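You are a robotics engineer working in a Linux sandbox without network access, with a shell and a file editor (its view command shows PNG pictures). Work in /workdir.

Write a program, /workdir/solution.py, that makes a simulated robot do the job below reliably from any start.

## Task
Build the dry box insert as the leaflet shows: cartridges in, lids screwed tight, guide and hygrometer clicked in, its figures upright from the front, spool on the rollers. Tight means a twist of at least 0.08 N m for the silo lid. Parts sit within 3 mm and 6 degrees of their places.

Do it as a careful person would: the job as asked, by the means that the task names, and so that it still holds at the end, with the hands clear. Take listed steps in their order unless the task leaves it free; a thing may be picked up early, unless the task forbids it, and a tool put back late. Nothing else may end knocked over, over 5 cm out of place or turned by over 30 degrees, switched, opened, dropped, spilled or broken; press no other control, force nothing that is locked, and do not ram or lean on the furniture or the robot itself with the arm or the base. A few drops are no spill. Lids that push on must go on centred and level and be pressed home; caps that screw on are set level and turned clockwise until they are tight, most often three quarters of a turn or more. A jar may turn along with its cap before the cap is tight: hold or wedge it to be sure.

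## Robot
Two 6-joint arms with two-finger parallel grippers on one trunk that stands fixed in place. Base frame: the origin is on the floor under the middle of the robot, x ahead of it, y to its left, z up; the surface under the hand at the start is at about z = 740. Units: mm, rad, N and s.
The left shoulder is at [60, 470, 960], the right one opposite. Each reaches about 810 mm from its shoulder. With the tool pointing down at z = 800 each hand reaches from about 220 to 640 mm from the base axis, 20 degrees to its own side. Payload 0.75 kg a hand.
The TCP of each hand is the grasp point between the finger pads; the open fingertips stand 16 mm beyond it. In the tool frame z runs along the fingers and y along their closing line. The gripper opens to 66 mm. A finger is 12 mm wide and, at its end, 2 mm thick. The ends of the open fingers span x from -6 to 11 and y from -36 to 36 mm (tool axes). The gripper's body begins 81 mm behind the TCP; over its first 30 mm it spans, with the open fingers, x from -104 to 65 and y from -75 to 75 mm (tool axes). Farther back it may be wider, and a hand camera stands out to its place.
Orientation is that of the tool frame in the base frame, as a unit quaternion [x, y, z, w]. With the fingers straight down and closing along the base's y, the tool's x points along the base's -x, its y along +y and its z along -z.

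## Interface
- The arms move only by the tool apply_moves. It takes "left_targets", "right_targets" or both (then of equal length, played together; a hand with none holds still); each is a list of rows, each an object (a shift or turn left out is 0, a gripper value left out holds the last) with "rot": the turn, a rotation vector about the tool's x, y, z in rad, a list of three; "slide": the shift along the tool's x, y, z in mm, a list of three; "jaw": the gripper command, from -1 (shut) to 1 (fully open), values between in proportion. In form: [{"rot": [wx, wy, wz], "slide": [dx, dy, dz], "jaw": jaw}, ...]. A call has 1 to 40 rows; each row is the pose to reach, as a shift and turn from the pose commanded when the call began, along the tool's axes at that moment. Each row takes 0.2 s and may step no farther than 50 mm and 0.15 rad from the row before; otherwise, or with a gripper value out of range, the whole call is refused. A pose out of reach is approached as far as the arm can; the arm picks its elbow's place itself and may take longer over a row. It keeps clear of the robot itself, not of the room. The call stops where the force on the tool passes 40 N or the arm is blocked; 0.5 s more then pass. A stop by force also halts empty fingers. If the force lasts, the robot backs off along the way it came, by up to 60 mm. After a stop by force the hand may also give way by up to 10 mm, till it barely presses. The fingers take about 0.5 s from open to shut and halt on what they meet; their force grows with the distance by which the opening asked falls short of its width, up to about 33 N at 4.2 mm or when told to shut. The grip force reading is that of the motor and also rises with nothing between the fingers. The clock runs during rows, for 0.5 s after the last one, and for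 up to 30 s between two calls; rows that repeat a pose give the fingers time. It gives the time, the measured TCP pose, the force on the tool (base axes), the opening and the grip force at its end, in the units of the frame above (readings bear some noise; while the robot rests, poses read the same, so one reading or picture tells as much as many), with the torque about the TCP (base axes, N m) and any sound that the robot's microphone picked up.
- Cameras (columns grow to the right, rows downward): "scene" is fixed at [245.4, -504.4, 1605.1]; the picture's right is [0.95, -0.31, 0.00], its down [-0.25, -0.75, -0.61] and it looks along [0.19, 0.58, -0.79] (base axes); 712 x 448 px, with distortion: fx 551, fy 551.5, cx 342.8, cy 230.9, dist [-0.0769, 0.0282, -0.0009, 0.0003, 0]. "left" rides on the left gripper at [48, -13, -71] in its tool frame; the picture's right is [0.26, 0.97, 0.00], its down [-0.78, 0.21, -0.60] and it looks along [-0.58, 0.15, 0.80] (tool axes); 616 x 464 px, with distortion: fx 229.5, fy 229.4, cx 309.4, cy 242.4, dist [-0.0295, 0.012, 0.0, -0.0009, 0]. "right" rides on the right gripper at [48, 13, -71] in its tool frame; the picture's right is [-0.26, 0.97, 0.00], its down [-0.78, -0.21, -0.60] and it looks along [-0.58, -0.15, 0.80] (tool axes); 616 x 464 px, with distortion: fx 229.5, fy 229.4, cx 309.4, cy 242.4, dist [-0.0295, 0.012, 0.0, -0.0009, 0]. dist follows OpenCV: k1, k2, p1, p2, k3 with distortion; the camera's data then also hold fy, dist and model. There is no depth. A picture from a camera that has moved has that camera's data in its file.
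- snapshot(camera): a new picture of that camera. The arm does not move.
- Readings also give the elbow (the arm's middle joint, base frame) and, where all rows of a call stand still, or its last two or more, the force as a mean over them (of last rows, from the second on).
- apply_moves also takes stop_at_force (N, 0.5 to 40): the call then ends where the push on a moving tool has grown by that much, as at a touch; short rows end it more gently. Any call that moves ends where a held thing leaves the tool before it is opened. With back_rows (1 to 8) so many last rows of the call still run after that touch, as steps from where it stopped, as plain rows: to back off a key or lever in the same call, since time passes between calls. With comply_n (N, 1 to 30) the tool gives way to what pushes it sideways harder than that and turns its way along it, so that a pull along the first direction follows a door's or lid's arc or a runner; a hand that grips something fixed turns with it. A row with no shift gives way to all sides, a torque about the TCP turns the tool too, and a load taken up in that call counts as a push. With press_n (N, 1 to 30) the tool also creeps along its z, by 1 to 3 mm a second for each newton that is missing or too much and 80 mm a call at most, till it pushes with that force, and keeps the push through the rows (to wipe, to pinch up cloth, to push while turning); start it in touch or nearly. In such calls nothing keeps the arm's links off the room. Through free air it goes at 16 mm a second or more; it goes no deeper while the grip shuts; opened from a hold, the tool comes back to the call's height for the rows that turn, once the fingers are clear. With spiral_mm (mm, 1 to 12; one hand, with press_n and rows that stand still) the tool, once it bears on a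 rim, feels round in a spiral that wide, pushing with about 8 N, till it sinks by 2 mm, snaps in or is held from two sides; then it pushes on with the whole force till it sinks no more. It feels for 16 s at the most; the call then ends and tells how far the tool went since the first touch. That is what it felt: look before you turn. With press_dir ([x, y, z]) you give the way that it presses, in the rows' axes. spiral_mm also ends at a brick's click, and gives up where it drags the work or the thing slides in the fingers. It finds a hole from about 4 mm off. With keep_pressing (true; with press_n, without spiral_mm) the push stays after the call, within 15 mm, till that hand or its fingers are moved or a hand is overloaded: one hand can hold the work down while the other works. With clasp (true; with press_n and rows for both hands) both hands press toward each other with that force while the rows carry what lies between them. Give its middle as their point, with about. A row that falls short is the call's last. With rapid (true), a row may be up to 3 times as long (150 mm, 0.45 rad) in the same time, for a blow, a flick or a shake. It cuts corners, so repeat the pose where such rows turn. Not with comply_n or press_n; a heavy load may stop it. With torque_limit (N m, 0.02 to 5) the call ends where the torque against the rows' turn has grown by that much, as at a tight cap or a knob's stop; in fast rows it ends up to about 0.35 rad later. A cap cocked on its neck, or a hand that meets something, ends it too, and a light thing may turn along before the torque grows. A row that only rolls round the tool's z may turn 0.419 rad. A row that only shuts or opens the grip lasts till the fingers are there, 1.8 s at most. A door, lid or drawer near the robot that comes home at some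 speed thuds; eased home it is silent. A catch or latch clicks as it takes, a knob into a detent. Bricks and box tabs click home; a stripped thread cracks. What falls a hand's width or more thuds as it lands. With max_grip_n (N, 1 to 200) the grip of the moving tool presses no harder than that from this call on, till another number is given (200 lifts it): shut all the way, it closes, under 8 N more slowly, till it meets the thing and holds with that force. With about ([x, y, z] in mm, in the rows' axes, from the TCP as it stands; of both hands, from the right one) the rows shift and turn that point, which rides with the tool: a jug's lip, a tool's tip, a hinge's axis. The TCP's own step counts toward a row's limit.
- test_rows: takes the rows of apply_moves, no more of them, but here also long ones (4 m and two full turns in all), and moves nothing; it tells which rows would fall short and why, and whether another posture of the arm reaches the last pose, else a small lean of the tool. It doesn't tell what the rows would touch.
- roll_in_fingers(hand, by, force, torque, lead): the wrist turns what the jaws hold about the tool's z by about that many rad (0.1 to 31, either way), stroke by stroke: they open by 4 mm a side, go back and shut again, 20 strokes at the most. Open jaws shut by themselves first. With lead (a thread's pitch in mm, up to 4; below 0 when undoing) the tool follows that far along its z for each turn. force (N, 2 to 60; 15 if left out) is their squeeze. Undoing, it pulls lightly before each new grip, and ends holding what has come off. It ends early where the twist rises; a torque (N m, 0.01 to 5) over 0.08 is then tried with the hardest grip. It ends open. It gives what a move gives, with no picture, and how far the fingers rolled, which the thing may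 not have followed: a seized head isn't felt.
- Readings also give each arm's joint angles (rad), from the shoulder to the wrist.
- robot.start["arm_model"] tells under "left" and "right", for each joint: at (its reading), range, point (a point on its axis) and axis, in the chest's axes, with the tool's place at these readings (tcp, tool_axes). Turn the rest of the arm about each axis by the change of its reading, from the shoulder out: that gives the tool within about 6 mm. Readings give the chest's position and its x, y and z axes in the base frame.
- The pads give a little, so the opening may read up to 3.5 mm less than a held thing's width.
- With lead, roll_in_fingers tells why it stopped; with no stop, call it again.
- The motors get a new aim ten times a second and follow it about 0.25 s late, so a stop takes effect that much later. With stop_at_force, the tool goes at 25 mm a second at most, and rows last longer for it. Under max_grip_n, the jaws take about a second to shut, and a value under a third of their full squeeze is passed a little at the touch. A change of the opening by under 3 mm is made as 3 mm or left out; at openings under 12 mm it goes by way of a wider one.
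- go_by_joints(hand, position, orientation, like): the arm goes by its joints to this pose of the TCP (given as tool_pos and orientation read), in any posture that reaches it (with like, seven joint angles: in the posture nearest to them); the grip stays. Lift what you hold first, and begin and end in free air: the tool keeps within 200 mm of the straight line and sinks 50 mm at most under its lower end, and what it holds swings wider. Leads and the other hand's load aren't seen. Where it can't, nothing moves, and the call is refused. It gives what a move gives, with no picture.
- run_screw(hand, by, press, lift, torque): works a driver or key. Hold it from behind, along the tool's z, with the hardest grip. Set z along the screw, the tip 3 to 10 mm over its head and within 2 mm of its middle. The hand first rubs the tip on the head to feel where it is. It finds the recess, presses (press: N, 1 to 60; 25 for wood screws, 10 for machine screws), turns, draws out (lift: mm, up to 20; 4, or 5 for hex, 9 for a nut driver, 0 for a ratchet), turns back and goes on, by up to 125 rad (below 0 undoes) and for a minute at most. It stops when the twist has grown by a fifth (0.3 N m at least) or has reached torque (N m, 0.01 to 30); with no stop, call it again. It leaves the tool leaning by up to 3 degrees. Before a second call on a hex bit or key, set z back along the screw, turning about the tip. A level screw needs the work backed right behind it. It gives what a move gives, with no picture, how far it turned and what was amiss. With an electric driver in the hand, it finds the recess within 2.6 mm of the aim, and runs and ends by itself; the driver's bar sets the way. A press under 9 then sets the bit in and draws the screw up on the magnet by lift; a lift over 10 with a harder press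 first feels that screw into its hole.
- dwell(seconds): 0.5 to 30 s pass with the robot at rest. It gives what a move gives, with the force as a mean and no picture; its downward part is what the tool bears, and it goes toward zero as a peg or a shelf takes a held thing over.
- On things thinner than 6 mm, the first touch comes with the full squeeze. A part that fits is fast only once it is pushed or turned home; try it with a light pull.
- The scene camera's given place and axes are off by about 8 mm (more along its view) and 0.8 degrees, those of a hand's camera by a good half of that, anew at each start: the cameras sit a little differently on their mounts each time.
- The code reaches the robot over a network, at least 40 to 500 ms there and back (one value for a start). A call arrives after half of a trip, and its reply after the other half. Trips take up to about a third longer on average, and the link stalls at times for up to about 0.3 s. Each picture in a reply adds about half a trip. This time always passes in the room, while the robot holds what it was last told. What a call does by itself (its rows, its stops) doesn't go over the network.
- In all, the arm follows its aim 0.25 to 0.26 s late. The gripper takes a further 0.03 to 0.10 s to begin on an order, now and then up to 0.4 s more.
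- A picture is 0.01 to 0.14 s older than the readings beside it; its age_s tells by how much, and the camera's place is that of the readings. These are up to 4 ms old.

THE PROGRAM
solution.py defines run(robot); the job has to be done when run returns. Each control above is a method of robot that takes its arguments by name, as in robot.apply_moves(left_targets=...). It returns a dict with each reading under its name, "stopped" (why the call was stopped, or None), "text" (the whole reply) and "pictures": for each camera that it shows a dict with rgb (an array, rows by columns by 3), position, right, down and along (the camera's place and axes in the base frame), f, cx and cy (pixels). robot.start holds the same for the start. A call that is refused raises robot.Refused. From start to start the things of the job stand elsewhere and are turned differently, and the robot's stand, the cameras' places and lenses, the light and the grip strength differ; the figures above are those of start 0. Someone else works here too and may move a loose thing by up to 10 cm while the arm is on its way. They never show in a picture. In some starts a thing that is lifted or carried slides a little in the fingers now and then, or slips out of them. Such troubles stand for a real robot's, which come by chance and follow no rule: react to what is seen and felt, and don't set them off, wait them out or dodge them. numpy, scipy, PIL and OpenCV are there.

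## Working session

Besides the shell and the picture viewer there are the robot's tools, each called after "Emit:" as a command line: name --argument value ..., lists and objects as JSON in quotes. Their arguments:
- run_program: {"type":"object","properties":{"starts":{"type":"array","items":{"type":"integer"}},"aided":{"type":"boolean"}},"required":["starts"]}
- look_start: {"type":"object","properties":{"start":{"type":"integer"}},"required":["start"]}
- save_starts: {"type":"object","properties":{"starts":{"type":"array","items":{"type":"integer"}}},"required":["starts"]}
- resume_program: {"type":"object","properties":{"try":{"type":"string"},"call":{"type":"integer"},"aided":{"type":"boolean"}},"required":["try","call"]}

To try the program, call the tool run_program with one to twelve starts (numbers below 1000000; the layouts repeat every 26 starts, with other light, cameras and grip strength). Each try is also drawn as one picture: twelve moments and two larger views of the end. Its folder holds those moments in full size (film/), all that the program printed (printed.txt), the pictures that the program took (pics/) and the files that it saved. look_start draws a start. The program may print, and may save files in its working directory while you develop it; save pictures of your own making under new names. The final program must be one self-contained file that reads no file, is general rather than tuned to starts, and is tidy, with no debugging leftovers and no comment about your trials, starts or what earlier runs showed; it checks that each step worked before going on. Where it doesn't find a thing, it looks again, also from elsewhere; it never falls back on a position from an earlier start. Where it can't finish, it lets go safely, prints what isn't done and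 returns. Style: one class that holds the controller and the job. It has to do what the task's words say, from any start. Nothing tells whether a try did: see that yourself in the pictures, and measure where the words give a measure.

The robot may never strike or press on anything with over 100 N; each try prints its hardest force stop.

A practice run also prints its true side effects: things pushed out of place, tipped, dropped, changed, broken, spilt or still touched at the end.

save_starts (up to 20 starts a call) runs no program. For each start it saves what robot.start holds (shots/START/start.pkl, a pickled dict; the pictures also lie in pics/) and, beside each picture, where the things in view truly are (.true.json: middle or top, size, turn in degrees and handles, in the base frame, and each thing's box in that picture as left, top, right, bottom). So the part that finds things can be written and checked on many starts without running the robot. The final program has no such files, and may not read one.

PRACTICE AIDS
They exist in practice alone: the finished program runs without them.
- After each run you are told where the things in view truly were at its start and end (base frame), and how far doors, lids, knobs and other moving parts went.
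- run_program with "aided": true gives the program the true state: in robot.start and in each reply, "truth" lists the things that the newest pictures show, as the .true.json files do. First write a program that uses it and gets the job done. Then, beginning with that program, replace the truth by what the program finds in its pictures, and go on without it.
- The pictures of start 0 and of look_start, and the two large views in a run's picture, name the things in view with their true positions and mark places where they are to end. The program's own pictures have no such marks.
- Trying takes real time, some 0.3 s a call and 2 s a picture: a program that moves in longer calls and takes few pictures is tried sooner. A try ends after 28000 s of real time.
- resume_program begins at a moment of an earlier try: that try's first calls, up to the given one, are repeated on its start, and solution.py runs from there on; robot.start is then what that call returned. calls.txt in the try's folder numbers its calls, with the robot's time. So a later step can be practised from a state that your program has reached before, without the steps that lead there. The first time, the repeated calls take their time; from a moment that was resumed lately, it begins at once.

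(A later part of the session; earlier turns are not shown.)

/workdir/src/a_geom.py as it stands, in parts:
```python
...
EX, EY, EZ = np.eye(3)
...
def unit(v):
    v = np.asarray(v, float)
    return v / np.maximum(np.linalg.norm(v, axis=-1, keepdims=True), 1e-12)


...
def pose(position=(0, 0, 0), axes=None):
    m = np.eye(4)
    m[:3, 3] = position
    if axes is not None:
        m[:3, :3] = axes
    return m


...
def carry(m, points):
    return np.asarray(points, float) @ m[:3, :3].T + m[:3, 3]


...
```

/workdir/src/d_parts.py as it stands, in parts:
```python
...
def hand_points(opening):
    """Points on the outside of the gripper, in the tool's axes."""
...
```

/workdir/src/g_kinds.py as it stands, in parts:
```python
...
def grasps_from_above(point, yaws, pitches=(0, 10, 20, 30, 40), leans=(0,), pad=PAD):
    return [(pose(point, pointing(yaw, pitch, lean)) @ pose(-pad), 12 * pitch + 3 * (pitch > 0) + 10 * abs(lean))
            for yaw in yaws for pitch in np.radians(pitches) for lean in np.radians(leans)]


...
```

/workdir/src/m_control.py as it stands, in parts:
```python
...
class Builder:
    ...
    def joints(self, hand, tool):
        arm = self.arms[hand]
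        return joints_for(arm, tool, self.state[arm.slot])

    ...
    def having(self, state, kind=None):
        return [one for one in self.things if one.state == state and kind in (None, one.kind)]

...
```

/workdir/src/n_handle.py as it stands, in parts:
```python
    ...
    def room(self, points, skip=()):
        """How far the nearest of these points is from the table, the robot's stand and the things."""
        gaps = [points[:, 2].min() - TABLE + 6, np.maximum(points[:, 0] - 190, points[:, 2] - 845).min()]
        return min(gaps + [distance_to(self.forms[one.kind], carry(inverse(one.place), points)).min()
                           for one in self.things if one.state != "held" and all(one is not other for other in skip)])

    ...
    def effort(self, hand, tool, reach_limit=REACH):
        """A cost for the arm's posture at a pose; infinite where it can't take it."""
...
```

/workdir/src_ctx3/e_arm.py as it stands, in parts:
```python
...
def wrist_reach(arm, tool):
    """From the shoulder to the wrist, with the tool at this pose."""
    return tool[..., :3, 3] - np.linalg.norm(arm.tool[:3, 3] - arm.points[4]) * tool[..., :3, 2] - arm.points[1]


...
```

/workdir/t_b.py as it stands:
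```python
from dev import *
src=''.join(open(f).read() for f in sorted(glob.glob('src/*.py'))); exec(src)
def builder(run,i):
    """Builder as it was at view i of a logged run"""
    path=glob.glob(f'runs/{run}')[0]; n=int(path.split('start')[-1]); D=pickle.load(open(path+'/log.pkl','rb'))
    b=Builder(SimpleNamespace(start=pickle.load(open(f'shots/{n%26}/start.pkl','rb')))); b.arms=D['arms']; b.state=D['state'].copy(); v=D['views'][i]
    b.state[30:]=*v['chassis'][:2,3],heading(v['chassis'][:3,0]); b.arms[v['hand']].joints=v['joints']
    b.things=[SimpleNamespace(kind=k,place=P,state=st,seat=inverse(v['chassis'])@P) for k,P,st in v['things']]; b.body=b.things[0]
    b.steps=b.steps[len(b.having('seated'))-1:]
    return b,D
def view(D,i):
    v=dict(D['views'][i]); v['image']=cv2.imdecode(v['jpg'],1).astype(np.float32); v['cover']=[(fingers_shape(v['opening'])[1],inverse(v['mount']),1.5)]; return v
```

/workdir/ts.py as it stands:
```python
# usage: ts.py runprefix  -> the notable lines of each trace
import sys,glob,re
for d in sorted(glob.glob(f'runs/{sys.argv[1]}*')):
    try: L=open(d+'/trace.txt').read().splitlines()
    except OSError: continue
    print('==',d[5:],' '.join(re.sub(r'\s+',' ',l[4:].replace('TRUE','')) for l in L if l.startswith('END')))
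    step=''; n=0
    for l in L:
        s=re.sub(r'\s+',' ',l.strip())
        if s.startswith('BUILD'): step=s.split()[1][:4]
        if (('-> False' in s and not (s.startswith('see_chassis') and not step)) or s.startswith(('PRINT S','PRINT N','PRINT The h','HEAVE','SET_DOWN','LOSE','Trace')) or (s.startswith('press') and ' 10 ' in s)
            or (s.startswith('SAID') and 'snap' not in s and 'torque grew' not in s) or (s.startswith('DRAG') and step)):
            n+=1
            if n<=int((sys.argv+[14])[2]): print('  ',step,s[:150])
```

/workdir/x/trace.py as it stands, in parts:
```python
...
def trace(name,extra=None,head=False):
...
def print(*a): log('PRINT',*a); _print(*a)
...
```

Emit:
run_program --starts '[39,40,41,43,44,45,46,47,48,49,50,51]' --aided true

```text
start 39: the program ran to its end; ended at 571 s after 311 calls; force stops 0; side effects: none; picture: runs/022_start39/film.png
truly, at the start (base frame, mm): insert chassis middle [417.0, 109.0, 762.0], turned -166.0 degrees; spool roller middle [460.0, 346.0, 760.0], turned -36.0 degrees; spool roller middle [428.0, 301.0, 760.0], turned -36.0 degrees; desiccant cartridge middle [464.0, -23.0, 767.0], turned 1.0 degrees; desiccant cartridge middle [466.0, -223.0, 767.0], turned -89.0 degrees; sample spool middle [601.0, 322.0, 815.0], turned -91.0 degrees; silo lid middle [634.0, -144.0, 754.0], turned -93.0 degrees; silo lid middle [530.0, -199.0, 754.0], turned -49.0 degrees; hygrometer middle [560.0, -87.0, 750.0], turned -64.0 degrees; filament guide middle [490.0, 388.0, 785.0], turned -126.0 degrees; roller rest middle [456.0, 341.0, 750.0], turned -126.0 degrees; spool chock middle [601.0, 322.0, 752.0], turned -91.0 degrees
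truly, at the end (base frame, mm): insert chassis middle [336.0, -44.0, 762.0], turned -36.0 degrees; spool roller middle [335.0, -9.0, 762.0], turned -126.0 degrees; spool roller middle [399.0, -58.0, 762.0], turned -126.0 degrees; sample spool middle [366.0, -34.0, 832.0], turned 144.0 degrees; silo lid middle [447.0, -92.0, 790.0], turned -110.0 degrees; silo lid middle [287.0, 25.0, 790.0], turned 96.0 degrees; hygrometer middle [327.0, -88.0, 755.0], turned -36.0 degrees; filament guide middle [249.0, 53.0, 786.0], turned 144.0 degrees; roller rest middle [457.0, 344.0, 750.0], turned -125.0 degrees; spool chock middle [600.0, 322.0, 752.0], turned -91.0 degrees
The insert is built.

start 40: the program ran to its end; ended at 575 s after 298 calls; force stops 0; side effects: none; picture: runs/022_start40/film.png
truly, at the start (base frame, mm): insert chassis middle [527.0, 32.0, 762.0], turned 71.0 degrees; spool roller middle [433.0, 326.0, 760.0], turned 21.0 degrees; spool roller middle [453.0, 275.0, 760.0], turned 21.0 degrees; desiccant cartridge middle [382.0, -165.0, 767.0], turned -64.0 degrees; desiccant cartridge middle [442.0, -268.0, 767.0], turned -166.0 degrees; sample spool middle [692.0, 284.0, 815.0], turned -100.0 degrees; silo lid middle [577.0, -197.0, 754.0], turned -92.0 degrees; silo lid middle [536.0, -307.0, 754.0], turned 88.0 degrees; hygrometer middle [698.0, -253.0, 750.0], turned -93.0 degrees; filament guide middle [414.0, 375.0, 785.0], turned -69.0 degrees; roller rest middle [435.0, 321.0, 750.0], turned -69.0 degrees
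truly, at the end (base frame, mm): insert chassis middle [338.0, -26.0, 762.0], turned -41.0 degrees; spool roller middle [339.0, 8.0, 762.0], turned -131.0 degrees; spool roller middle [400.0, -45.0, 762.0], turned -131.0 degrees; sample spool middle [369.0, -18.0, 832.0], turned 139.0 degrees; silo lid middle [445.0, -83.0, 790.0], turned 176.0 degrees; silo lid middle [295.0, 47.0, 790.0], turned -123.0 degrees; hygrometer middle [325.0, -69.0, 755.0], turned -41.0 degrees; filament guide middle [259.0, 77.0, 786.0], turned -41.0 degrees; roller rest middle [434.0, 322.0, 750.0], turned -69.0 degrees
The insert is built.

start 41: the program ran to its end; ended at 632 s after 334 calls; force stops 0; side effects: none; picture: runs/022_start41/film.png
truly, at the start (base frame, mm): insert chassis middle [536.0, -36.0, 762.0], turned 166.0 degrees; spool roller middle [400.0, 296.0, 760.0], turned 3.0 degrees; spool roller middle [409.0, 210.0, 757.0], turned 142.0 degrees; desiccant cartridge middle [435.0, -222.0, 767.0], turned -54.0 degrees; desiccant cartridge middle [494.0, -204.0, 767.0], turned 97.0 degrees; sample spool middle [617.0, 326.0, 815.0], turned -56.0 degrees; silo lid middle [580.0, -198.0, 754.0], turned -87.0 degrees; silo lid middle [553.0, -336.0, 754.0], turned -92.0 degrees; hygrometer middle [679.0, -243.0, 750.0], turned -89.0 degrees; filament guide middle [397.0, 348.0, 785.0], turned -87.0 degrees; roller rest middle [400.0, 291.0, 750.0], turned -87.0 degrees
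truly, at the end (base frame, mm): insert chassis middle [346.0, -30.0, 762.0], turned -36.0 degrees; spool roller middle [345.0, 5.0, 762.0], turned -126.0 degrees; sample spool middle [377.0, -19.0, 832.0], turned 144.0 degrees; silo lid middle [457.0, -78.0, 790.0], turned -175.0 degrees; silo lid middle [297.0, 39.0, 790.0], turned 57.0 degrees; filament guide middle [259.0, 67.0, 786.0], turned -35.0 degrees; roller rest middle [399.0, 291.0, 750.0], turned -87.0 degrees; spool chock middle [616.0, 325.0, 752.0], turned -56.0 degrees
The insert is built.

start 43: the program ran to its end; ended at 713 s after 325 calls; force stops 0; side effects: none; picture: runs/022_start43/film.png
truly, at the start (base frame, mm): insert chassis middle [548.0, -5.0, 762.0], turned 26.0 degrees; spool roller middle [382.0, 238.0, 760.0], turned 7.0 degrees; spool roller middle [389.0, 183.0, 760.0], turned 7.0 degrees; desiccant cartridge middle [433.0, -218.0, 767.0], turned -80.0 degrees; desiccant cartridge middle [505.0, -231.0, 767.0], turned -3.0 degrees; sample spool middle [622.0, 211.0, 815.0], turned -71.0 degrees; silo lid middle [601.0, -224.0, 754.0], turned -164.0 degrees; silo lid middle [477.0, -323.0, 754.0], turned -125.0 degrees; hygrometer middle [729.0, -242.0, 750.0], turned 153.0 degrees; filament guide middle [376.0, 289.0, 785.0], turned -83.0 degrees; roller rest middle [383.0, 232.0, 750.0], turned -83.0 degrees
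truly, at the end (base frame, mm): insert chassis middle [353.0, -24.0, 762.0], turned -43.0 degrees; spool roller middle [356.0, 11.0, 762.0], turned -133.0 degrees; spool roller middle [414.0, -44.0, 762.0], turned -133.0 degrees; sample spool middle [622.0, 211.0, 815.0], turned -71.0 degrees; silo lid middle [458.0, -84.0, 790.0], turned 171.0 degrees; silo lid middle [313.0, 51.0, 790.0], turned 30.0 degrees; hygrometer middle [729.0, -242.0, 750.0], turned 153.0 degrees; filament guide middle [375.0, 291.0, 785.0], turned -83.0 degrees; roller rest middle [383.0, 234.0, 750.0], turned -83.0 degrees
Setback: no hygrometer is to be had.
Setback: no hygrometer is to be had.
Setback: no hygrometer is to be had.
Setback: no hygrometer is to be had.
Setback: no hygrometer is to be had.
Not done: hygrometer, guide, spool.

start 44: the program ran to its end; ended at 634 s after 331 calls; force stops 0; side effects: none; picture: runs/022_start44/film.png
truly, at the start (base frame, mm): insert chassis middle [519.0, 17.0, 762.0], turned -33.0 degrees; spool roller middle [422.0, 260.0, 760.0], turned -7.0 degrees; spool roller middle [416.0, 206.0, 760.0], turned -7.0 degrees; desiccant cartridge middle [443.0, -200.0, 767.0], turned -54.0 degrees; desiccant cartridge middle [408.0, -269.0, 767.0], turned -96.0 degrees; sample spool middle [597.0, 343.0, 815.0], turned -121.0 degrees; silo lid middle [542.0, -164.0, 754.0], turned -108.0 degrees; silo lid middle [511.0, -321.0, 754.0], turned -86.0 degrees; hygrometer middle [704.0, -242.0, 750.0], turned -25.0 degrees; filament guide middle [428.0, 312.0, 785.0], turned -97.0 degrees; roller rest middle [421.0, 255.0, 750.0], turned -97.0 degrees; spool chock middle [597.0, 343.0, 752.0], turned -121.0 degrees
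truly, at the end (base frame, mm): insert chassis middle [353.0, -27.0, 762.0], turned -34.0 degrees; spool roller middle [350.0, 8.0, 762.0], turned -124.0 degrees; sample spool middle [383.0, -15.0, 832.0], turned 146.0 degrees; silo lid middle [301.0, 41.0, 790.0], turned 62.0 degrees; hygrometer middle [345.0, -71.0, 755.0], turned -37.0 degrees; filament guide middle [263.0, 67.0, 786.0], turned -34.0 degrees; roller rest middle [421.0, 256.0, 750.0], turned -97.0 degrees; spool chock middle [595.0, 343.0, 752.0], turned -121.0 degrees
Setback: it found no way there; nothing moved.
The insert is built.

start 45: the program ran to its end; ended at 765 s after 412 calls; force stops 0; side effects: none; picture: runs/022_start45/film.png
truly, at the start (base frame, mm): insert chassis middle [537.0, -69.0, 762.0], turned -19.0 degrees; spool roller middle [503.0, 162.0, 760.0], turned -31.0 degrees; spool roller middle [475.0, 115.0, 760.0], turned -31.0 degrees; desiccant cartridge middle [466.0, -247.0, 767.0], turned -110.0 degrees; desiccant cartridge middle [363.0, -281.0, 767.0], turned -14.0 degrees; sample spool middle [676.0, 208.0, 815.0], turned -89.0 degrees; silo lid middle [554.0, -266.0, 754.0], turned -66.0 degrees; silo lid middle [561.0, -407.0, 754.0], turned 82.0 degrees; hygrometer middle [669.0, -232.0, 750.0], turned -163.0 degrees; filament guide middle [531.0, 207.0, 785.0], turned -121.0 degrees; roller rest middle [500.0, 157.0, 750.0], turned -121.0 degrees; spool chock middle [676.0, 208.0, 752.0], turned -89.0 degrees
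truly, at the end (base frame, mm): insert chassis middle [343.0, -40.0, 762.0], turned -35.0 degrees; spool roller middle [341.0, -5.0, 762.0], turned -125.0 degrees; spool roller middle [407.0, -52.0, 762.0], turned -125.0 degrees; sample spool middle [373.0, -30.0, 832.0], turned 145.0 degrees; silo lid middle [293.0, 28.0, 790.0], turned 73.0 degrees; silo lid middle [455.0, -85.0, 790.0], turned 14.0 degrees; hygrometer middle [335.0, -84.0, 755.0], turned -38.0 degrees; filament guide middle [254.0, 55.0, 786.0], turned 145.0 degrees
Setback: the guide can't be brought over its seat.
Setback: the guide can't be brought over its seat.
The insert is built.

start 46: the program ran to its end; ended at 615 s after 322 calls; force stops 0; side effects: none; picture: runs/022_start46/film.png
truly, at the start (base frame, mm): insert chassis middle [531.0, -55.0, 762.0], turned -16.0 degrees; spool roller middle [440.0, 318.0, 760.0], turned 36.0 degrees; spool roller middle [472.0, 273.0, 760.0], turned 36.0 degrees; desiccant cartridge middle [449.0, -213.0, 767.0], turned -72.0 degrees; desiccant cartridge middle [451.0, -274.0, 767.0], turned -83.0 degrees; sample spool middle [626.0, 330.0, 815.0], turned -74.0 degrees; silo lid middle [579.0, -220.0, 754.0], turned -69.0 degrees; silo lid middle [567.0, -297.0, 754.0], turned -56.0 degrees; hygrometer middle [668.0, -241.0, 750.0], turned -47.0 degrees; filament guide middle [409.0, 360.0, 785.0], turned -54.0 degrees; roller rest middle [443.0, 313.0, 750.0], turned -54.0 degrees
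truly, at the end (base frame, mm): insert chassis middle [342.0, -38.0, 762.0], turned -33.0 degrees; spool roller middle [338.0, -4.0, 762.0], turned -123.0 degrees; spool roller middle [406.0, -48.0, 762.0], turned -123.0 degrees; sample spool middle [372.0, -26.0, 832.0], turned 147.0 degrees; silo lid middle [455.0, -80.0, 790.0], turned -161.0 degrees; silo lid middle [289.0, 28.0, 790.0], turned 102.0 degrees; hygrometer middle [335.0, -83.0, 755.0], turned -34.0 degrees; filament guide middle [250.0, 54.0, 786.0], turned -33.0 degrees; roller rest middle [442.0, 315.0, 750.0], turned -54.0 degrees
The insert is built.

start 47: the program ran to its end; ended at 596 s after 306 calls; force stops 0; side effects: none; picture: runs/022_start47/film.png
truly, at the start (base frame, mm): insert chassis middle [360.0, -64.0, 762.0], turned 19.0 degrees; spool roller middle [536.0, 227.0, 760.0], turned -2.0 degrees; spool roller middle [531.0, 151.0, 757.0], turned -78.0 degrees; desiccant cartridge middle [620.0, -170.0, 767.0], turned -93.0 degrees; desiccant cartridge middle [371.0, -261.0, 767.0], turned -48.0 degrees; sample spool middle [673.0, 118.0, 815.0], turned -68.0 degrees; silo lid middle [464.0, -277.0, 754.0], turned 104.0 degrees; silo lid middle [609.0, -436.0, 754.0], turned -83.0 degrees; hygrometer middle [692.0, -231.0, 750.0], turned 55.0 degrees; filament guide middle [538.0, 279.0, 785.0], turned -92.0 degrees; roller rest middle [536.0, 221.0, 750.0], turned -92.0 degrees; spool chock middle [673.0, 118.0, 752.0], turned -68.0 degrees
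truly, at the end (base frame, mm): insert chassis middle [354.0, -64.0, 762.0], turned -13.0 degrees; spool roller middle [339.0, -33.0, 762.0], turned 77.0 degrees; spool roller middle [418.0, -51.0, 762.0], turned -103.0 degrees; sample spool middle [378.0, -42.0, 832.0], turned 167.0 degrees; silo lid middle [475.0, -64.0, 790.0], turned 26.0 degrees; silo lid middle [282.0, -20.0, 790.0], turned 109.0 degrees; filament guide middle [236.0, -10.0, 786.0], turned -13.0 degrees; roller rest middle [535.0, 221.0, 750.0], turned -92.0 degrees
The insert is built.

start 48: the program ran to its end; ended at 608 s after 317 calls; force stops 0; side effects: none; picture: runs/022_start48/film.png
truly, at the start (base frame, mm): insert chassis middle [404.0, -72.0, 762.0], turned -99.0 degrees; spool roller middle [462.0, 193.0, 760.0], turned 12.0 degrees; spool roller middle [473.0, 139.0, 760.0], turned 12.0 degrees; desiccant cartridge middle [542.0, -210.0, 767.0], turned -107.0 degrees; desiccant cartridge middle [378.0, -295.0, 767.0], turned -67.0 degrees; sample spool middle [597.0, 77.0, 815.0], turned -116.0 degrees; silo lid middle [454.0, -297.0, 754.0], turned -73.0 degrees; silo lid middle [600.0, -332.0, 754.0], turned -128.0 degrees; hygrometer middle [617.0, -203.0, 750.0], turned -50.0 degrees; filament guide middle [451.0, 244.0, 785.0], turned -78.0 degrees; roller rest middle [463.0, 188.0, 750.0], turned -78.0 degrees; spool chock middle [597.0, 77.0, 752.0], turned -116.0 degrees
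truly, at the end (base frame, mm): insert chassis middle [338.0, -27.0, 762.0], turned -40.0 degrees; spool roller middle [339.0, 7.0, 762.0], turned -130.0 degrees; spool roller middle [401.0, -44.0, 762.0], turned -130.0 degrees; sample spool middle [368.0, -20.0, 832.0], turned 140.0 degrees; silo lid middle [446.0, -82.0, 790.0], turned -162.0 degrees; silo lid middle [294.0, 45.0, 790.0], turned 23.0 degrees; filament guide middle [258.0, 75.0, 786.0], turned -40.0 degrees; roller rest middle [461.0, 190.0, 750.0], turned -78.0 degrees
The insert is built.

start 49: the program ran to its end; ended at 619 s after 311 calls; force stops 0; side effects: none; picture: runs/022_start49/film.png
truly, at the start (base frame, mm): insert chassis middle [538.0, 52.0, 762.0], turned -179.0 degrees; spool roller middle [471.0, 323.0, 760.0], turned -6.0 degrees; spool roller middle [465.0, 269.0, 760.0], turned -6.0 degrees; desiccant cartridge middle [527.0, -93.0, 767.0], turned -108.0 degrees; desiccant cartridge middle [346.0, -156.0, 767.0], turned -163.0 degrees; sample spool middle [599.0, 284.0, 815.0], turned -118.0 degrees; silo lid middle [528.0, -172.0, 754.0], turned 89.0 degrees; silo lid middle [527.0, -318.0, 754.0], turned 98.0 degrees; hygrometer middle [665.0, -243.0, 750.0], turned -51.0 degrees; filament guide middle [477.0, 375.0, 785.0], turned -96.0 degrees; roller rest middle [470.0, 318.0, 750.0], turned -96.0 degrees; spool chock middle [599.0, 284.0, 752.0], turned -118.0 degrees
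truly, at the end (base frame, mm): insert chassis middle [345.0, -32.0, 762.0], turned -36.0 degrees; spool roller middle [343.0, 2.0, 762.0], turned 54.0 degrees; spool roller middle [409.0, -45.0, 762.0], turned 54.0 degrees; sample spool middle [376.0, -21.0, 832.0], turned 144.0 degrees; silo lid middle [296.0, 37.0, 790.0], turned -131.0 degrees; silo lid middle [456.0, -79.0, 790.0], turned 30.0 degrees; hygrometer middle [336.0, -76.0, 755.0], turned -36.0 degrees; filament guide middle [258.0, 65.0, 786.0], turned -36.0 degrees; roller rest middle [470.0, 318.0, 750.0], turned -96.0 degrees; spool chock middle [598.0, 285.0, 752.0], turned -118.0 degrees
The insert is built.

start 50: the program ran to its end; ended at 698 s after 308 calls; force stops 0; side effects: none; picture: runs/022_start50/film.png
truly, at the start (base frame, mm): insert chassis middle [443.0, 46.0, 762.0], turned 147.0 degrees; spool roller middle [466.0, 392.0, 760.0], turned 3.0 degrees; spool roller middle [482.0, 321.0, 757.0], turned -78.0 degrees; desiccant cartridge middle [469.0, -155.0, 767.0], turned -68.0 degrees; desiccant cartridge middle [405.0, -200.0, 767.0], turned 170.0 degrees; sample spool middle [575.0, 327.0, 815.0], turned -90.0 degrees; silo lid middle [562.0, -141.0, 754.0], turned -83.0 degrees; silo lid middle [533.0, -229.0, 754.0], turned -166.0 degrees; hygrometer middle [668.0, -197.0, 750.0], turned -159.0 degrees; filament guide middle [463.0, 444.0, 785.0], turned -87.0 degrees; roller rest middle [466.0, 386.0, 750.0], turned -87.0 degrees; spool chock middle [575.0, 327.0, 752.0], turned -90.0 degrees
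truly, at the end (base frame, mm): insert chassis middle [328.0, -26.0, 762.0], turned -38.0 degrees; spool roller middle [327.0, 9.0, 762.0], turned 52.0 degrees; spool roller middle [391.0, -40.0, 762.0], turned -128.0 degrees; sample spool middle [359.0, -16.0, 832.0], turned 142.0 degrees; silo lid middle [438.0, -76.0, 790.0], turned -83.0 degrees; silo lid middle [281.0, 45.0, 790.0], turned -34.0 degrees; filament guide middle [243.0, 73.0, 786.0], turned -38.0 degrees; roller rest middle [467.0, 384.0, 750.0], turned -85.0 degrees; spool chock middle [574.0, 327.0, 752.0], turned -89.0 degrees
The insert is built.

start 51: the program ran to its end; ended at 625 s after 332 calls; force stops 0; side effects: none; picture: runs/022_start51/film.png
truly, at the start (base frame, mm): insert chassis middle [512.0, -12.0, 762.0], turned 6.0 degrees; spool roller middle [344.0, 182.0, 760.0], turned 15.0 degrees; spool roller middle [358.0, 129.0, 760.0], turned 15.0 degrees; desiccant cartridge middle [451.0, -132.0, 767.0], turned -93.0 degrees; desiccant cartridge middle [380.0, -257.0, 767.0], turned -129.0 degrees; sample spool middle [589.0, 312.0, 815.0], turned -110.0 degrees; silo lid middle [582.0, -172.0, 754.0], turned -99.0 degrees; silo lid middle [510.0, -228.0, 754.0], turned -82.0 degrees; hygrometer middle [664.0, -210.0, 750.0], turned -26.0 degrees; filament guide middle [330.0, 232.0, 785.0], turned -75.0 degrees; roller rest middle [345.0, 176.0, 750.0], turned -75.0 degrees
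truly, at the end (base frame, mm): insert chassis middle [334.0, -19.0, 762.0], turned -31.0 degrees; spool roller middle [329.0, 15.0, 762.0], turned -121.0 degrees; spool roller middle [399.0, -26.0, 762.0], turned -121.0 degrees; sample spool middle [364.0, -5.0, 832.0], turned 149.0 degrees; silo lid middle [449.0, -56.0, 790.0], turned -106.0 degrees; silo lid middle [279.0, 46.0, 790.0], turned 68.0 degrees; filament guide middle [239.0, 70.0, 786.0], turned -30.0 degrees; roller rest middle [344.0, 179.0, 750.0], turned -75.0 degrees; spool chock middle [588.0, 312.0, 752.0], turned -109.0 degrees
The insert is built.
```

```bash
cd /workdir && cp -r src src_ctx5a
python3 ts.py 022 12 | cut -c1-250
```

```text
== 022_start39 roller [-39.9 0.7 22. ] y-90 t21 [40.7 -1.3 22. ] y-90 t23 cartridge  lid [99.5 -0.6 36. ] y-74 t0 [-98.7 0. 36. ] y132 t0 hygrometer [ 0.1 -67.9 5. ] y0 t0 guide [-145.9 0.3 5. ] y180 t0 spool [-0.1 -1.3 92. ] y90 t90
   lid SET_DOWN right #176 t329
   lid SAID right hand out of reach, approached as far as the arm can: row 1 (row 1: the arm can't take that pose from this posture; short by 0.0 mm and 0.05
   spoo DRAG right [ 40. -34. 30.] 32 .. #266 t499
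== 022_start40 roller [-40.1 -0.7 22. ] y-90 t23 [40.8 -0.7 22. ] y-90 t22 cartridge  lid [99.6 0.2 36. ] y-143 t0 [-98.8 -0.1 36. ] y-82 t0 hygrometer [ -0.1 -68. 5. ] y0 t0 guide [-145.7 -1.1 5. ] y0 t0 spool [-0.4 -0.6 92. ] y90 t90
   hygr lower right [ 0. -68. 5.] 1 -> False [1.3 1.4 6.6] F[-3. -7. 15.]
   hygr SAID the right tool went since the first touch: [0.2, 2.5, -5.1] | stopped in row 6 (right hand): it sank and bears again, or is held from two sides; 
   hygr press right 10 -> None [ -1. -64. 6.] F[-3. -6. 11.]
   guid lower left [-146. 0. 5.] 5 -> False [ 2. -0.4 12.1] F[ 0. 1. 18.]
   guid press left 10 -> None [-146. -1. 6.] F[ 0. 1. 10.]
== 022_start41 roller [-39.9 0.7 22. ] y-90 t23 [40.9 0.1 22. ] y90 t68 cartridge  lid [99.5 -0.6 36. ] y-139 t0 [-98.7 0. 36. ] y93 t0 hygrometer [ 0.1 -67.9 5. ] y1 t0 guide [-145.9 0.3 5. ] y1 t0 spool [ 0.1 0.1 92. ] y90 t90
   lid tighten -> False roll -1.77 F[-4. -7. 9.]
   lid see v54 lid@[ 579. -197. 741.] -> False 0.00/0 TRUTH [524.0, -235.0, 754.0] tilt 0
   lid LOSE right lid@[ 579. -197. 741.] #185 t366
   lid lose -> False
   lid pick -> False open 65.9 pitch 0
   lid tighten -> False roll -2.31 F[ 6. 5. -0.]
   lid tighten -> False roll -1.94 F[-6. -6. 7.]
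   hygr lower right [ 0. -68. 5.] 1 -> False [0.4 0.7 5.9] F[-4. -5. 14.]
   hygr press right 10 -> None [ 0. -68. 6.] F[-2. -3. 10.]
   guid lower left [-146. 0. 5.] 5 -> False [ 0.1 -0.6 10.4] F[-1. 3. 15.]
   guid press left 10 -> None [-146. -1. 6.] F[ 0. 1. 10.]
== 022_start43 roller [-40.2 0.6 22. ] y-90 t23 [39.8 -0. 22. ] y-90 t23 cartridge [-98.9 0.6 5. ] y-1 t0 lid [99.2 0.7 36. ] y-146 t0 [-98.9 0.6 36. ] y73 t0 hygrometer  guide  spool 
   cart see_chassis v44 -> False 0.47/95 [0. 0. 0.]
   lid SET_DOWN right #184 t420
   lid tighten -> False roll -1.17 F[ 8. 8. -0.]
   lid see_chassis v68 -> False 0.48/140 [0. 0. 0.]
   hygr PRINT Setback: no hygrometer is to be had.
   hygr see v72 hygrometer@[348. -58. 746.] 3 0.10 (3 0.04) -> False 0.46/47 [ 0. -68. 6.] TRUTH [729.0, -242.0, 750.0] tilt 0
   hygr sits -> False
   hygr PRINT Setback: no hygrometer is to be had.
   hygr sits -> False
   hygr PRINT Setback: no hygrometer is to be had.
   hygr sits -> False
   hygr PRINT Setback: no hygrometer is to be had.
== 022_start44 roller [-40.6 0.3 22. ] y-90 t22 [40.2 0.5 22. ] y-90 t8 cartridge  lid [99. -0.8 36. ] y-162 t0 [-99.6 0.3 36. ] y96 t0 hygrometer [ -0.5 -68. 5. ] y-3 t0 guide [-145.7 0.6 5. ] y-0 t0 spool [-0.3 -0.3 92. ] y90 t90
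   lid tighten -> False roll -2.15 F[ 1. 2. 12.]
   guid see v68 guide@[433. 316. 744.] -> False 0.47/27 TRUTH [428.0, 313.0, 785.0] tilt 0
   guid LOSE left guide@[433. 316. 744.] #260 t513
   guid lose -> False
   guid pick -> False open 39.8 pitch 10
   guid lower left [-146. 0. 5.] 5 -> False [-0.1 -0.6 10.9] F[ 0. 1. 15.]
   guid press left 10 -> None [-147. -0. 6.] F[ 0. -0. 10.]
   spoo PRINT Setback: it found no way there; nothing moved.
   spoo see v77 spool@[385. -14. 832.] 3 0.10 (3 0.04) -> False 0.10/34 [ 0. 0. 92.] TRUTH [597.0, 343.0, 815.0] tilt 90
   spoo see v78 spool@[385. -14. 832.] 3 0.10 (3 0.04) -> False 0.08/23 [ 0. 0. 92.] TRUTH [597.0, 343.0, 815.0] tilt 90
   spoo see v79 spool@[385. -14. 832.] 3 0.10 (3 0.04) -> False 0.13/37 [ 0. 0. 92.] TRUTH [597.0, 343.0, 815.0] tilt 90
   spoo see v80 spool@[386. -14. 832.] 3 0.10 (3 0.04) -> False 0.12/38 [ 0. 0. 92.] TRUTH [597.0, 343.0, 815.0] tilt 90
== 022_start45 roller [-40.2 0.5 22. ] y-90 t22 [40.8 -0.1 22. ] y-90 t8 cartridge  lid [-98.5 0. 36. ] y108 t0 [99.1 0.4 36. ] y49 t0 hygrometer [ 0.2 -67.6 5. ] y-3 t0 guide [-145.9 -0.2 5. ] y-180 t0 spool [ 0.3 -1.6 92. ] y90 t90
   hygr lower right [ 0. -68. 5.] 1 -> False [1.2 0.6 5.5] F[-2. -5. 11.]
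   hygr SAID the right tool went since the first touch: [-3.0, -3.6, -4.1]
   hygr press right 10 -> None [ 1. -71. 6.] F[ 1. -1. 11.]
   guid see_chassis v72 -> False 0.45/75 [0. 0. 0.]
   guid see_chassis v75 -> False 0.47/85 [0. 0. 0.]
   guid see_chassis v78 -> False 0.49/79 [0. 0. 0.]
   guid see_chassis v81 -> False 0.46/74 [0. 0. 0.]
   guid PRINT Setback: the guide can't be brought over its seat.
   guid SET_DOWN left #279 t538
   guid see v85 guide@[271. 72. 746.] 3 0.10 (3 0.04) -> False 0.00/0 [-146. -0. 6.] TRUTH [573.0, 315.0, 781.0] tilt 0
   guid see v86 guide@[271. 72. 746.] 3 0.10 (3 0.04) -> False 0.11/9 [-146. 0. 6.] TRUTH [573.0, 315.0, 781.0] tilt 0
   guid see v87 guide@[271. 73. 746.] 3 0.10 (3 0.04) -> False 0.00/0 [-146. 0. 6.] TRUTH [573.0, 315.0, 781.0] tilt 0
== 022_start46 roller [-40.4 -0.7 22. ] y-90 t22 [40.6 -0.5 22. ] y-90 t22 cartridge  lid [99.1 -0.7 36. ] y-128 t0 [-98.9 -0.5 36. ] y135 t0 hygrometer [ 0.1 -68.6 5. ] y-1 t0 guide [-145.8 0.1 5. ] y-0 t0 spool [ 0.1 -0.6 92. ] y90 t90
   cart see v34 cartridge@[ 446. -219. 740.] -> False 0.00/0 TRUTH [451.0, -274.0, 767.0] tilt 0
   cart LOSE right cartridge@[ 446. -219. 740.] #96 t180
   cart lose -> False
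   cart pick -> False open 51.6 pitch 0
   cart see_chassis v46 -> False 0.48/76 [0. 0. 0.]
   lid tighten -> False roll -0.53 F[ 0. -1. 10.]
   lid see_chassis v58 -> False 0.27/146 [0. 0. 0.]
   guid lower left [-146. 0. 5.] 5 -> False [ 1.3 -0.8 10.7] F[ 1. -1. 16.]
   guid press left 10 -> None [-146. -1. 5.] F[ 0. -0. 9.]
== 022_start47 roller [-40.1 -0.2 22. ] y90 t23 [40.9 0.1 22. ] y-90 t8 cartridge  lid [99.4 0.2 36. ] y39 t0 [-98.6 -0.3 36. ] y122 t0 hygrometer [ 0.4 -68.8 5. ] y0 t0 guide [-145.6 -0.9 5. ] y0 t0 spool [-0.1 -0.2 92. ] y90 t90
   lid tighten -> False roll -0.70 F[ 4. 4. -2.]
   spoo HEAVE left [668. 118. 893.] #280 t541
== 022_start48 roller [-39.6 -0.3 22. ] y-90 t22 [40.7 0.5 22. ] y-90 t7 cartridge  lid [99.6 0.3 36. ] y-122 t0 [-98.5 -0.1 36. ] y63 t0 hygrometer [ 0.6 -68.4 5. ] y-0 t0 guide [-145.3 -0.3 5. ] y-0 t0 spool [-0. -2.4 92. ] y90 t90
   lid tighten -> False roll -2.35 F[ 8. 6. -0.]
   lid tighten -> False roll -0.37 F[-4. -3. 6.]
   guid lower left [-146. 0. 5.] 5 -> False [-0.1 -1.1 11.2] F[-1. 2. 13.]
   guid press left 10 -> None [-146. -0. 6.] F[-0. 0. 10.]
== 022_start49 roller [-40.1 -0.7 22. ] y90 t38 [40.9 0.1 22. ] y90 t23 cartridge  lid [-98.7 0. 36. ] y-95 t0 [98.9 0.2 36. ] y66 t0 hygrometer [ 0.1 -67.9 5. ] y0 t0 guide [-145.9 0.3 5. ] y0 t0 spool [ 0.1 0.1 92. ] y90 t90
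   lid see v54 lid@[ 530. -322. 741.] -> False 0.00/0 TRUTH [604.0, -305.0, 754.0] tilt 0
   lid LOSE right lid@[ 530. -322. 741.] #183 t366
   lid lose -> False
   lid pick -> False open 66.1 pitch 0
   hygr lower right [ 0. -68. 5.] 1 -> False [-0.2 0.4 5.6] F[-6. -6. 14.]
   hygr press right 10 -> None [ -1. -68. 6.] F[-3. -4. 10.]
   guid lower left [-146. 0. 5.] 5 -> False [ 0.1 -0.5 10.6] F[ 0. 1. 18.]
   guid press left 10 -> None [-146. -0. 6.] F[-0. 0. 10.]
   spoo DRAG right [ 40. -34. 30.] 32 .. #266 t539
== 022_start50 roller [-40.8 -0. 22. ] y90 t38 [39.8 0.8 22. ] y-90 t8 cartridge  lid [99. 1.3 36. ] y-45 t0 [-99.2 0. 36. ] y4 t0 hygrometer [ 0.7 -67.8 5. ] y1 t0 guide [-146.4 -1.3 5. ] y0 t0 spool [-0.2 -0. 92. ] y90 t90
   roll see v24 roller@[484. 324. 756.] 2.00 0.03 -> False 0.13/24 TRUTH [493.0, 322.0, 760.0] tilt 20
   cart lower right [-99. 0. 5.] 33 -> False [-0.2 0.9 38.6] F[ 1. -1. 9.]
   cart SAID the right tool went since the first touch: [0.4, 0.6, -37.6] | stopped in row 6 (right hand): it sank and bears again, or is held from two sides;
   cart press right 10 -> None [-99. 1. 6.] F[-1. -1. 5.]
   lid SET_DOWN right #180 t413
   guid see_chassis v77 -> False 0.49/77 [0. 0. 0.]
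== 022_start51 roller [-40.3 -0.4 22. ] y-90 t22 [40.8 0.5 22. ] y-90 t23 cartridge  lid [99.1 0.5 36. ] y-75 t0 [-99.1 0.4 36. ] y99 t0 hygrometer [ 0.4 -68.1 5. ] y1 t0 guide [-145.8 0.4 5. ] y1 t0 spool [ 0. 0.5 92. ] y90 t90
   lid SET_DOWN right #210 t387
   hygr lower right [ 0. -68. 5.] 1 -> False [0.6 1.3 5.8] F[-6. -7. 12.]
   hygr press right 10 -> None [ -0. -68. 5.] F[-4. -4. 11.]
```

```bash
cd /workdir && python3 - <<'E'
import glob,re,numpy as np,collections
S=collections.defaultdict(list)
for d in sorted(glob.glob('runs/019*')+glob.glob('runs/022*')):
    L=open(d+'/trace.txt').read().splitlines(); out=[]; tw=[]; ins=False
    for l in L:
        s=l.strip()
        if s.startswith('twist'): tw.append(float(s.split('->')[1]))
        if s.startswith('tighten'):
            out.append(('T ' if 'True' in s else 'f ')+(' '.join('%d'%(100*x) for x in tw) if 'True' in s else 'max %d'%(100*max(tw)))); tw=[]
        m=re.match(r'see v\d+ (\w+)@.* 3 0.10 \(3 0.04\) -> (\w+) ([\d.]+)/(\d+)',s)
        if m: S[m[1],m[2]].append(float(m[3]))
    print(d[9:],' | '.join(out))
for k in sorted(S): print(k,len(S[k]),np.sort(S[k])[[0,1,2,-2,-1]] if len(S[k])>3 else S[k])
E
```

```text
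start0 T -16 9 18 44 | T 0 15 24
start10 T -7 3 24 | T -16 -3 8 16 14 16 17 15 16 15 15 28
start11 T 4 22 38 | T -3 15 28
start16 T -16 -5 9 15 15 21 18 24 | f max 9 | f max 10 | T 1 13 16 24 46
start2 T -12 4 21 16 21 41 | f max 4 | f max 9 | T -10 6 18 18 20 26
start21 T -15 -2 18 17 20 32 | f max 8 | f max 7 | T -1 12 31
start39 T -7 11 37 | T 2 20 40
start40 T -10 6 11 15 22 13 16 14 18 26 | T -15 -1 18 16 13 16 16 13 21 36
start41 f max 6 | T 1 10 36 | f max 7 | f max 6 | T -9 10 18 15 17 13 14 21 14 15 16 16 32
start43 T 0 20 35 | f max 6 | T 1 21 32
start44 f max 6 | T -5 8 16 15 14 24 | T -19 8 15 9 15 18 18 19 14 12 28
start45 T -14 2 19 17 14 20 20 17 15 22 17 17 21 | T -7 12 23 32
start46 f max 8 | T -15 4 14 24 23 41 | T -14 5 11 14 13 16 16 14 21 19 21 18 31
start47 T 6 16 37 | f max 7 | T -12 13 19 25
start48 T -9 11 23 44 | f max 11 | f max 13 | T -10 10 27
start49 T -20 1 16 23 15 21 15 18 13 17 22 40 | T -16 -2 18 16 21 21 33
start50 T -16 3 18 37 | T 3 12 37
start51 T -15 -5 12 28 | T -16 6 14 15 13 19 17 18 21 26
('cartridge', 'True') 36 [0.83 0.84 0.85 0.94 0.96]
('guide', 'False') 8 [0.   0.   0.   0.11 0.11]
('guide', 'True') 17 [0.73 0.78 0.78 0.86 0.86]
('hygrometer', 'False') 3 [0.46, 0.49, 0.44]
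('hygrometer', 'True') 44 [0.51 0.55 0.58 0.91 0.95]
('lid', 'True') 72 [0.69 0.71 0.74 0.93 0.94]
('roller', 'True') 36 [0.74 0.75 0.75 0.98 0.99]
('spool', 'False') 32 [0.05 0.05 0.06 0.12 0.13]
('spool', 'True') 15 [0.84 0.85 0.86 0.88 0.9 ]
```

```bash
cd /workdir && python3 - <<'E'
import glob,re,numpy as np,collections
for d in sorted(glob.glob('runs/022*')):
    L=[l.strip() for l in open(d+'/trace.txt').read().splitlines()]; out=[]; n=0
    for i,s in enumerate(L):
        if s.startswith('TIGHTEN'): n=0
        if s.startswith('twist'): n+=1
        if s.startswith('tighten') and 'True' in s:
            nxt=[x for x in L[i:i+8] if x.startswith('see_chassis')]
            out.append('%d steps: '%n+' '.join(x.split('->')[1] for x in nxt))
    print(d[9:],' | '.join(out))
E
grep -h "hygrometer@.*3 0.10" runs/022_start4[0-24-9]/trace.txt runs/019*/trace.txt | sed 's/.*-> //' | sort | head -3; grep -n -B12 -A8 "v58 -> False" runs/022_start46/trace.txt | cut -c1-150 | grep -v twist; grep -B8 -A3 "found no way" runs/022_start44/trace.txt | cut -c1-150
```

```text
start39 3 steps:  True 0.67/319 [-0.3 -1.8  0.1] | 3 steps:  True 0.71/154 [-0.6 -0.5 -0.2]
start40 10 steps:  True 0.76/352 [ 0.8 -8.3 -1.1] | 10 steps:  True 0.78/216 [-0.1 -0.4 -0.2]
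start41 3 steps:  True 0.71/390 [-2.1  1.3 -1.2] | 13 steps:  True 0.81/223 [ 0.1  4.5 -0.1]
start43 3 steps:  True 0.69/383 [-0.8 -1.4  0.6] | 3 steps:  False 0.48/140 [0. 0. 0.]  True 0.80/230 [  6.8  17.7 -10.3]
start44 6 steps:  True 0.68/363 [-0.9  0.3 -0.4] | 11 steps:  True 0.76/231 [ 0.4 -1.2 -0.9]
start45 13 steps:  True 0.72/339 [ 1.3 -7.4 -2.1] | 4 steps:  True 0.77/220 [-1.7 -0.1 -2.6]
start46 6 steps:  False 0.27/146 [0. 0. 0.]  True 0.69/375 [-0.  -7.8 -6.3] | 13 steps:  True 0.76/213 [-0.7 -0.1 -0.5]
start47 3 steps:  True 0.71/326 [-1.2 -1.7  0.6] | 4 steps:  True 0.68/227 [ 0.1  2.  -3.1]
start48 4 steps:  True 0.74/334 [ 0.1 -4.2 -1.1] | 3 steps:  True 0.76/203 [-1.3  4.2  1.1]
start49 12 steps:  True 0.71/321 [ 0.5 -3.  -1.2] | 7 steps:  True 0.77/227 [-1.   1.8 -1.8]
start50 4 steps:  True 0.70/332 [-0.3 -4.  -1.5] | 3 steps:  True 0.68/166 [-2.5 -3.6 -1.5]
start51 4 steps:  True 0.71/400 [ 0.  -1.3  0.5] | 10 steps:  True 0.81/216 [-0.6 -2.3 -1.5]
True 0.75/100 [ -0. -68.   6.]
True 0.75/99 [ -0. -68.   8.]
True 0.76/101 [ -0. -68.   8.]
147-  SAID stopped in row 34 (right hand): the torque grew by the amount asked; the commanded pose is now the measured one
148-  FAR right [-1.5  5.9 10.8] at [288.  20. 802.]
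149-  TIGHTEN right  #186 t366
156-  tighten  -> True  roll 1.76 F[-3. -8.  7.]
157-  FAR right [-0.2  2.8 12.5] at [284.  25. 876.]
158- SITS right lid@[289.  20. 776.] [-99.   0.  36.] 0  #194 t375
159:  see_chassis v58 -> False 0.27/146 [0. 0. 0.]
160-  see_chassis v58 [ 33. -10. 258.] -> True 0.69/375 [-0.  -7.8 -6.3]
161-  see v58 lid@[291.  23. 776.] 3 0.10 (3 0.04) -> True 0.80/92 [-99.   0.  37.]
162- sits  -> True   TRUE[-99.7  -1.1  36. ] y135 t0
163-BUILD lid [99.  0. 36.]  #195 t375
164- PICK right lid@[ 576. -228.  740.] [ 577. -227.  766.]  #195 t375
165-  see v59 lid@[ 576. -228.  740.] -> True 0.76/85 
166-  see v60 lid@[ 577. -227.  740.] -> True 0.80/90 
167-  see v61 lid@[ 576. -227.  740.] 2.00 0.03 -> True 0.72/83 
 click left -> None  True F[ 0. -0. 10.]
 FAR left [ 1.7 -1.5  7. ] at [269.  68. 880.]
 SITS left guide@[265.  68. 746.] [-146.    0.    5.] 3  #279 t547
  see_chassis v75 -> True 0.61/160 [-1.2  0.1 -0.2]
  see v75 guide@[265.  69. 746.] 3 0.10 (3 0.04) -> True 0.86/77 [-147.   -1.    6.]
 sits  -> True   TRUE[-145.7    0.6    5. ] y-0 t0
BUILD spool [ 0.  0. 92.]  #280 t547
 PICK left spool@[604. 348. 815.] [599. 347. 861.]  #280 t547
PRINT Setback: it found no way there; nothing moved.
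RECOVER   #282 t550
BUILD spool [ 0.  0. 92.]  #286 t554
 SEEK_CHASSIS right  #286 t554
```

```bash
cd /workdir && cat > t_h.py <<'E'
from t_b import *
b,D=builder('022_start43',70); t=b.having('loose','hygrometer')[0]; print(t.place[:3,3],[ (x.kind,x.place[:3,3]) for x in b.having('loose')])
for r in (0,30,60,90,120):
  P=pose(r*unit((t.place[:3,3]-b.arms['right'].points[1])*(1,1,0)))@t.place; out=''
  for pitch in (30,40,50,60,70):
    best=None
    for tool,c in grasps_from_above(P[:3,3]+EZ*18,np.radians(np.arange(0,360,15)),(pitch,)):
        re=np.linalg.norm(wrist_reach(b.arms['right'],tool))
        if best is None or re<best[0]: best=(re,tool)
    tool=best[1]; out+=' | p%d r%.0f e%.1f room %.1f j%.2f,%.2f'%(pitch,best[0],b.effort('right',tool),b.room(carry(tool,hand_points(62)),[t]),*b.joints('right',tool)[[1,4]])
  print(r,out)
E
python3 t_h.py; grep -n -A14 "PICK left roller" runs/022_start50/trace.txt | cut -c1-150 | head -40
```

```text
[347.84 -59.77 745.  ] [('spool', array([626.75, 217.36, 815.  ])), ('guide', array([376.02, 295.67, 744.  ])), ('hygrometer', array([347.84, -59.77, 745.  ]))]
0  | p30 r401 einf room 6.6 j0.58,0.24 | p40 r373 einf room 6.6 j0.58,0.24 | p50 r351 einf room 6.6 j0.62,0.53 | p60 r337 einf room 6.7 j0.69,0.83 | p70 r332 einf room 1.2 j0.78,1.11
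30  | p30 r431 e7.4 room -2.2 j0.65,0.31 | p40 r402 einf room -1.7 j0.64,0.18 | p50 r380 einf room -1.3 j0.66,0.45 | p60 r365 einf room -0.9 j0.72,0.74 | p70 r360 einf room -1.0 j0.81,1.03
60  | p30 r461 e5.1 room -9.7 j0.72,0.38 | p40 r432 einf room -8.9 j0.70,0.15 | p50 r410 einf room -9.9 j0.71,0.38 | p60 r395 einf room -10.5 j0.76,0.66 | p70 r388 einf room -9.1 j0.84,0.94
90  | p30 r491 e2.6 room -10.0 j0.79,0.47 | p40 r462 einf room -9.0 j0.76,0.19 | p50 r439 einf room -8.0 j0.77,0.30 | p60 r424 einf room -8.4 j0.81,0.58 | p70 r417 einf room -9.1 j0.88,0.85
120  | p30 r521 e0.1 room -2.3 j0.88,0.56 | p40 r492 e9.0 room -5.4 j0.84,0.27 | p50 r469 einf room -8.9 j0.83,0.23 | p60 r453 einf room -9.5 j0.86,0.50 | p70 r446 einf room -6.2 j0.93,0.77
32: PICK left roller@[486. 321. 755.] [486. 318. 763.]  #56 t133
33-  see v22 roller@[486. 321. 755.] -> True 0.77/144 
34-  see v23 roller@[485. 324. 756.] -> True 0.79/145 
35-  FAR left [ 4.6 -2.2 10.5] at [484. 320. 764.]
36-  see v24 roller@[484. 324. 756.] 2.00 0.03 -> False 0.13/24  TRUTH [493.0, 322.0, 760.0] tilt 20
37- pick  -> True  open 20.8 pitch 10
38- HOVER left [40.  0. 22.]  #65 t152
39-  see_load v25 -> True 0.71/98 [ 4.   0.4 18.9] tilt 87.2
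40-  see_chassis v25 -> True 0.58/116 [ 0.3 -0.1  0. ]
41-  see_load v26 -> True 0.70/97 [ 4.1  0.4 18.9] tilt 87.0
42-  see_chassis v26 -> True 0.57/95 [-0.1 -0.  -0. ]
43- lower left [40.  0. 22.] 9 -> True  [0.1 0.4 9.1] F[ 0. -2.  2.]
44- lower left [40.  0. 22.] 0 -> True  [ 0.1  0.1 -0.3] F[-5.  8.  9.]
45- SITS left roller@[405. -33. 762.] [40.  0. 22.] 0  #73 t167
46-  see_chassis v27 -> True 0.62/152 [-0.4  0.3  0. ]
--
50: PICK left roller@[468. 392. 762.] [466. 389. 769.]  #74 t167
51-  see v28 roller@[468. 392. 762.] -> True 0.82/127 
52-  see v29 roller@[469. 393. 759.] -> True 0.83/125 
53-  see v30 roller@[469. 393. 759.] 2.00 0.03 -> True 0.69/123 
54- pick  -> True  open 20.6 pitch 20
55- HOVER left [-40.   0.  22.]  #83 t183
56-  see_load v31 -> True 0.71/95 [2.1 0.4 7.2] tilt -88.5
57-  see_chassis v31 -> True 0.65/240 [-0.3 -0.4  0. ]
58-  see_load v32 -> True 0.80/107 [2.1 0.4 7.2] tilt -88.6
59-  see_chassis v32 -> True 0.56/179 [ 0.  -0.1  0. ]
60- lower left [-40.   0.  22.] 9 -> True  [0.1 0.4 9.5] F[-2.  4.  1.]
61- lower left [-40.   0.  22.] 0 -> True  [-0.1  0.2 -0.4] F[-3.  6.  6.]
62- SITS left roller@[338.  13. 762.] [-40.   0.  22.] 0  #91 t199
63-  see_chassis v33 -> True 0.65/362 [-0.6  0.5  0. ]
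64-  see v33 roller@[338.  13. 762.] 3 0.10 (3 0.04) -> True 0.97/137 [-40.  -0.  21.]
```

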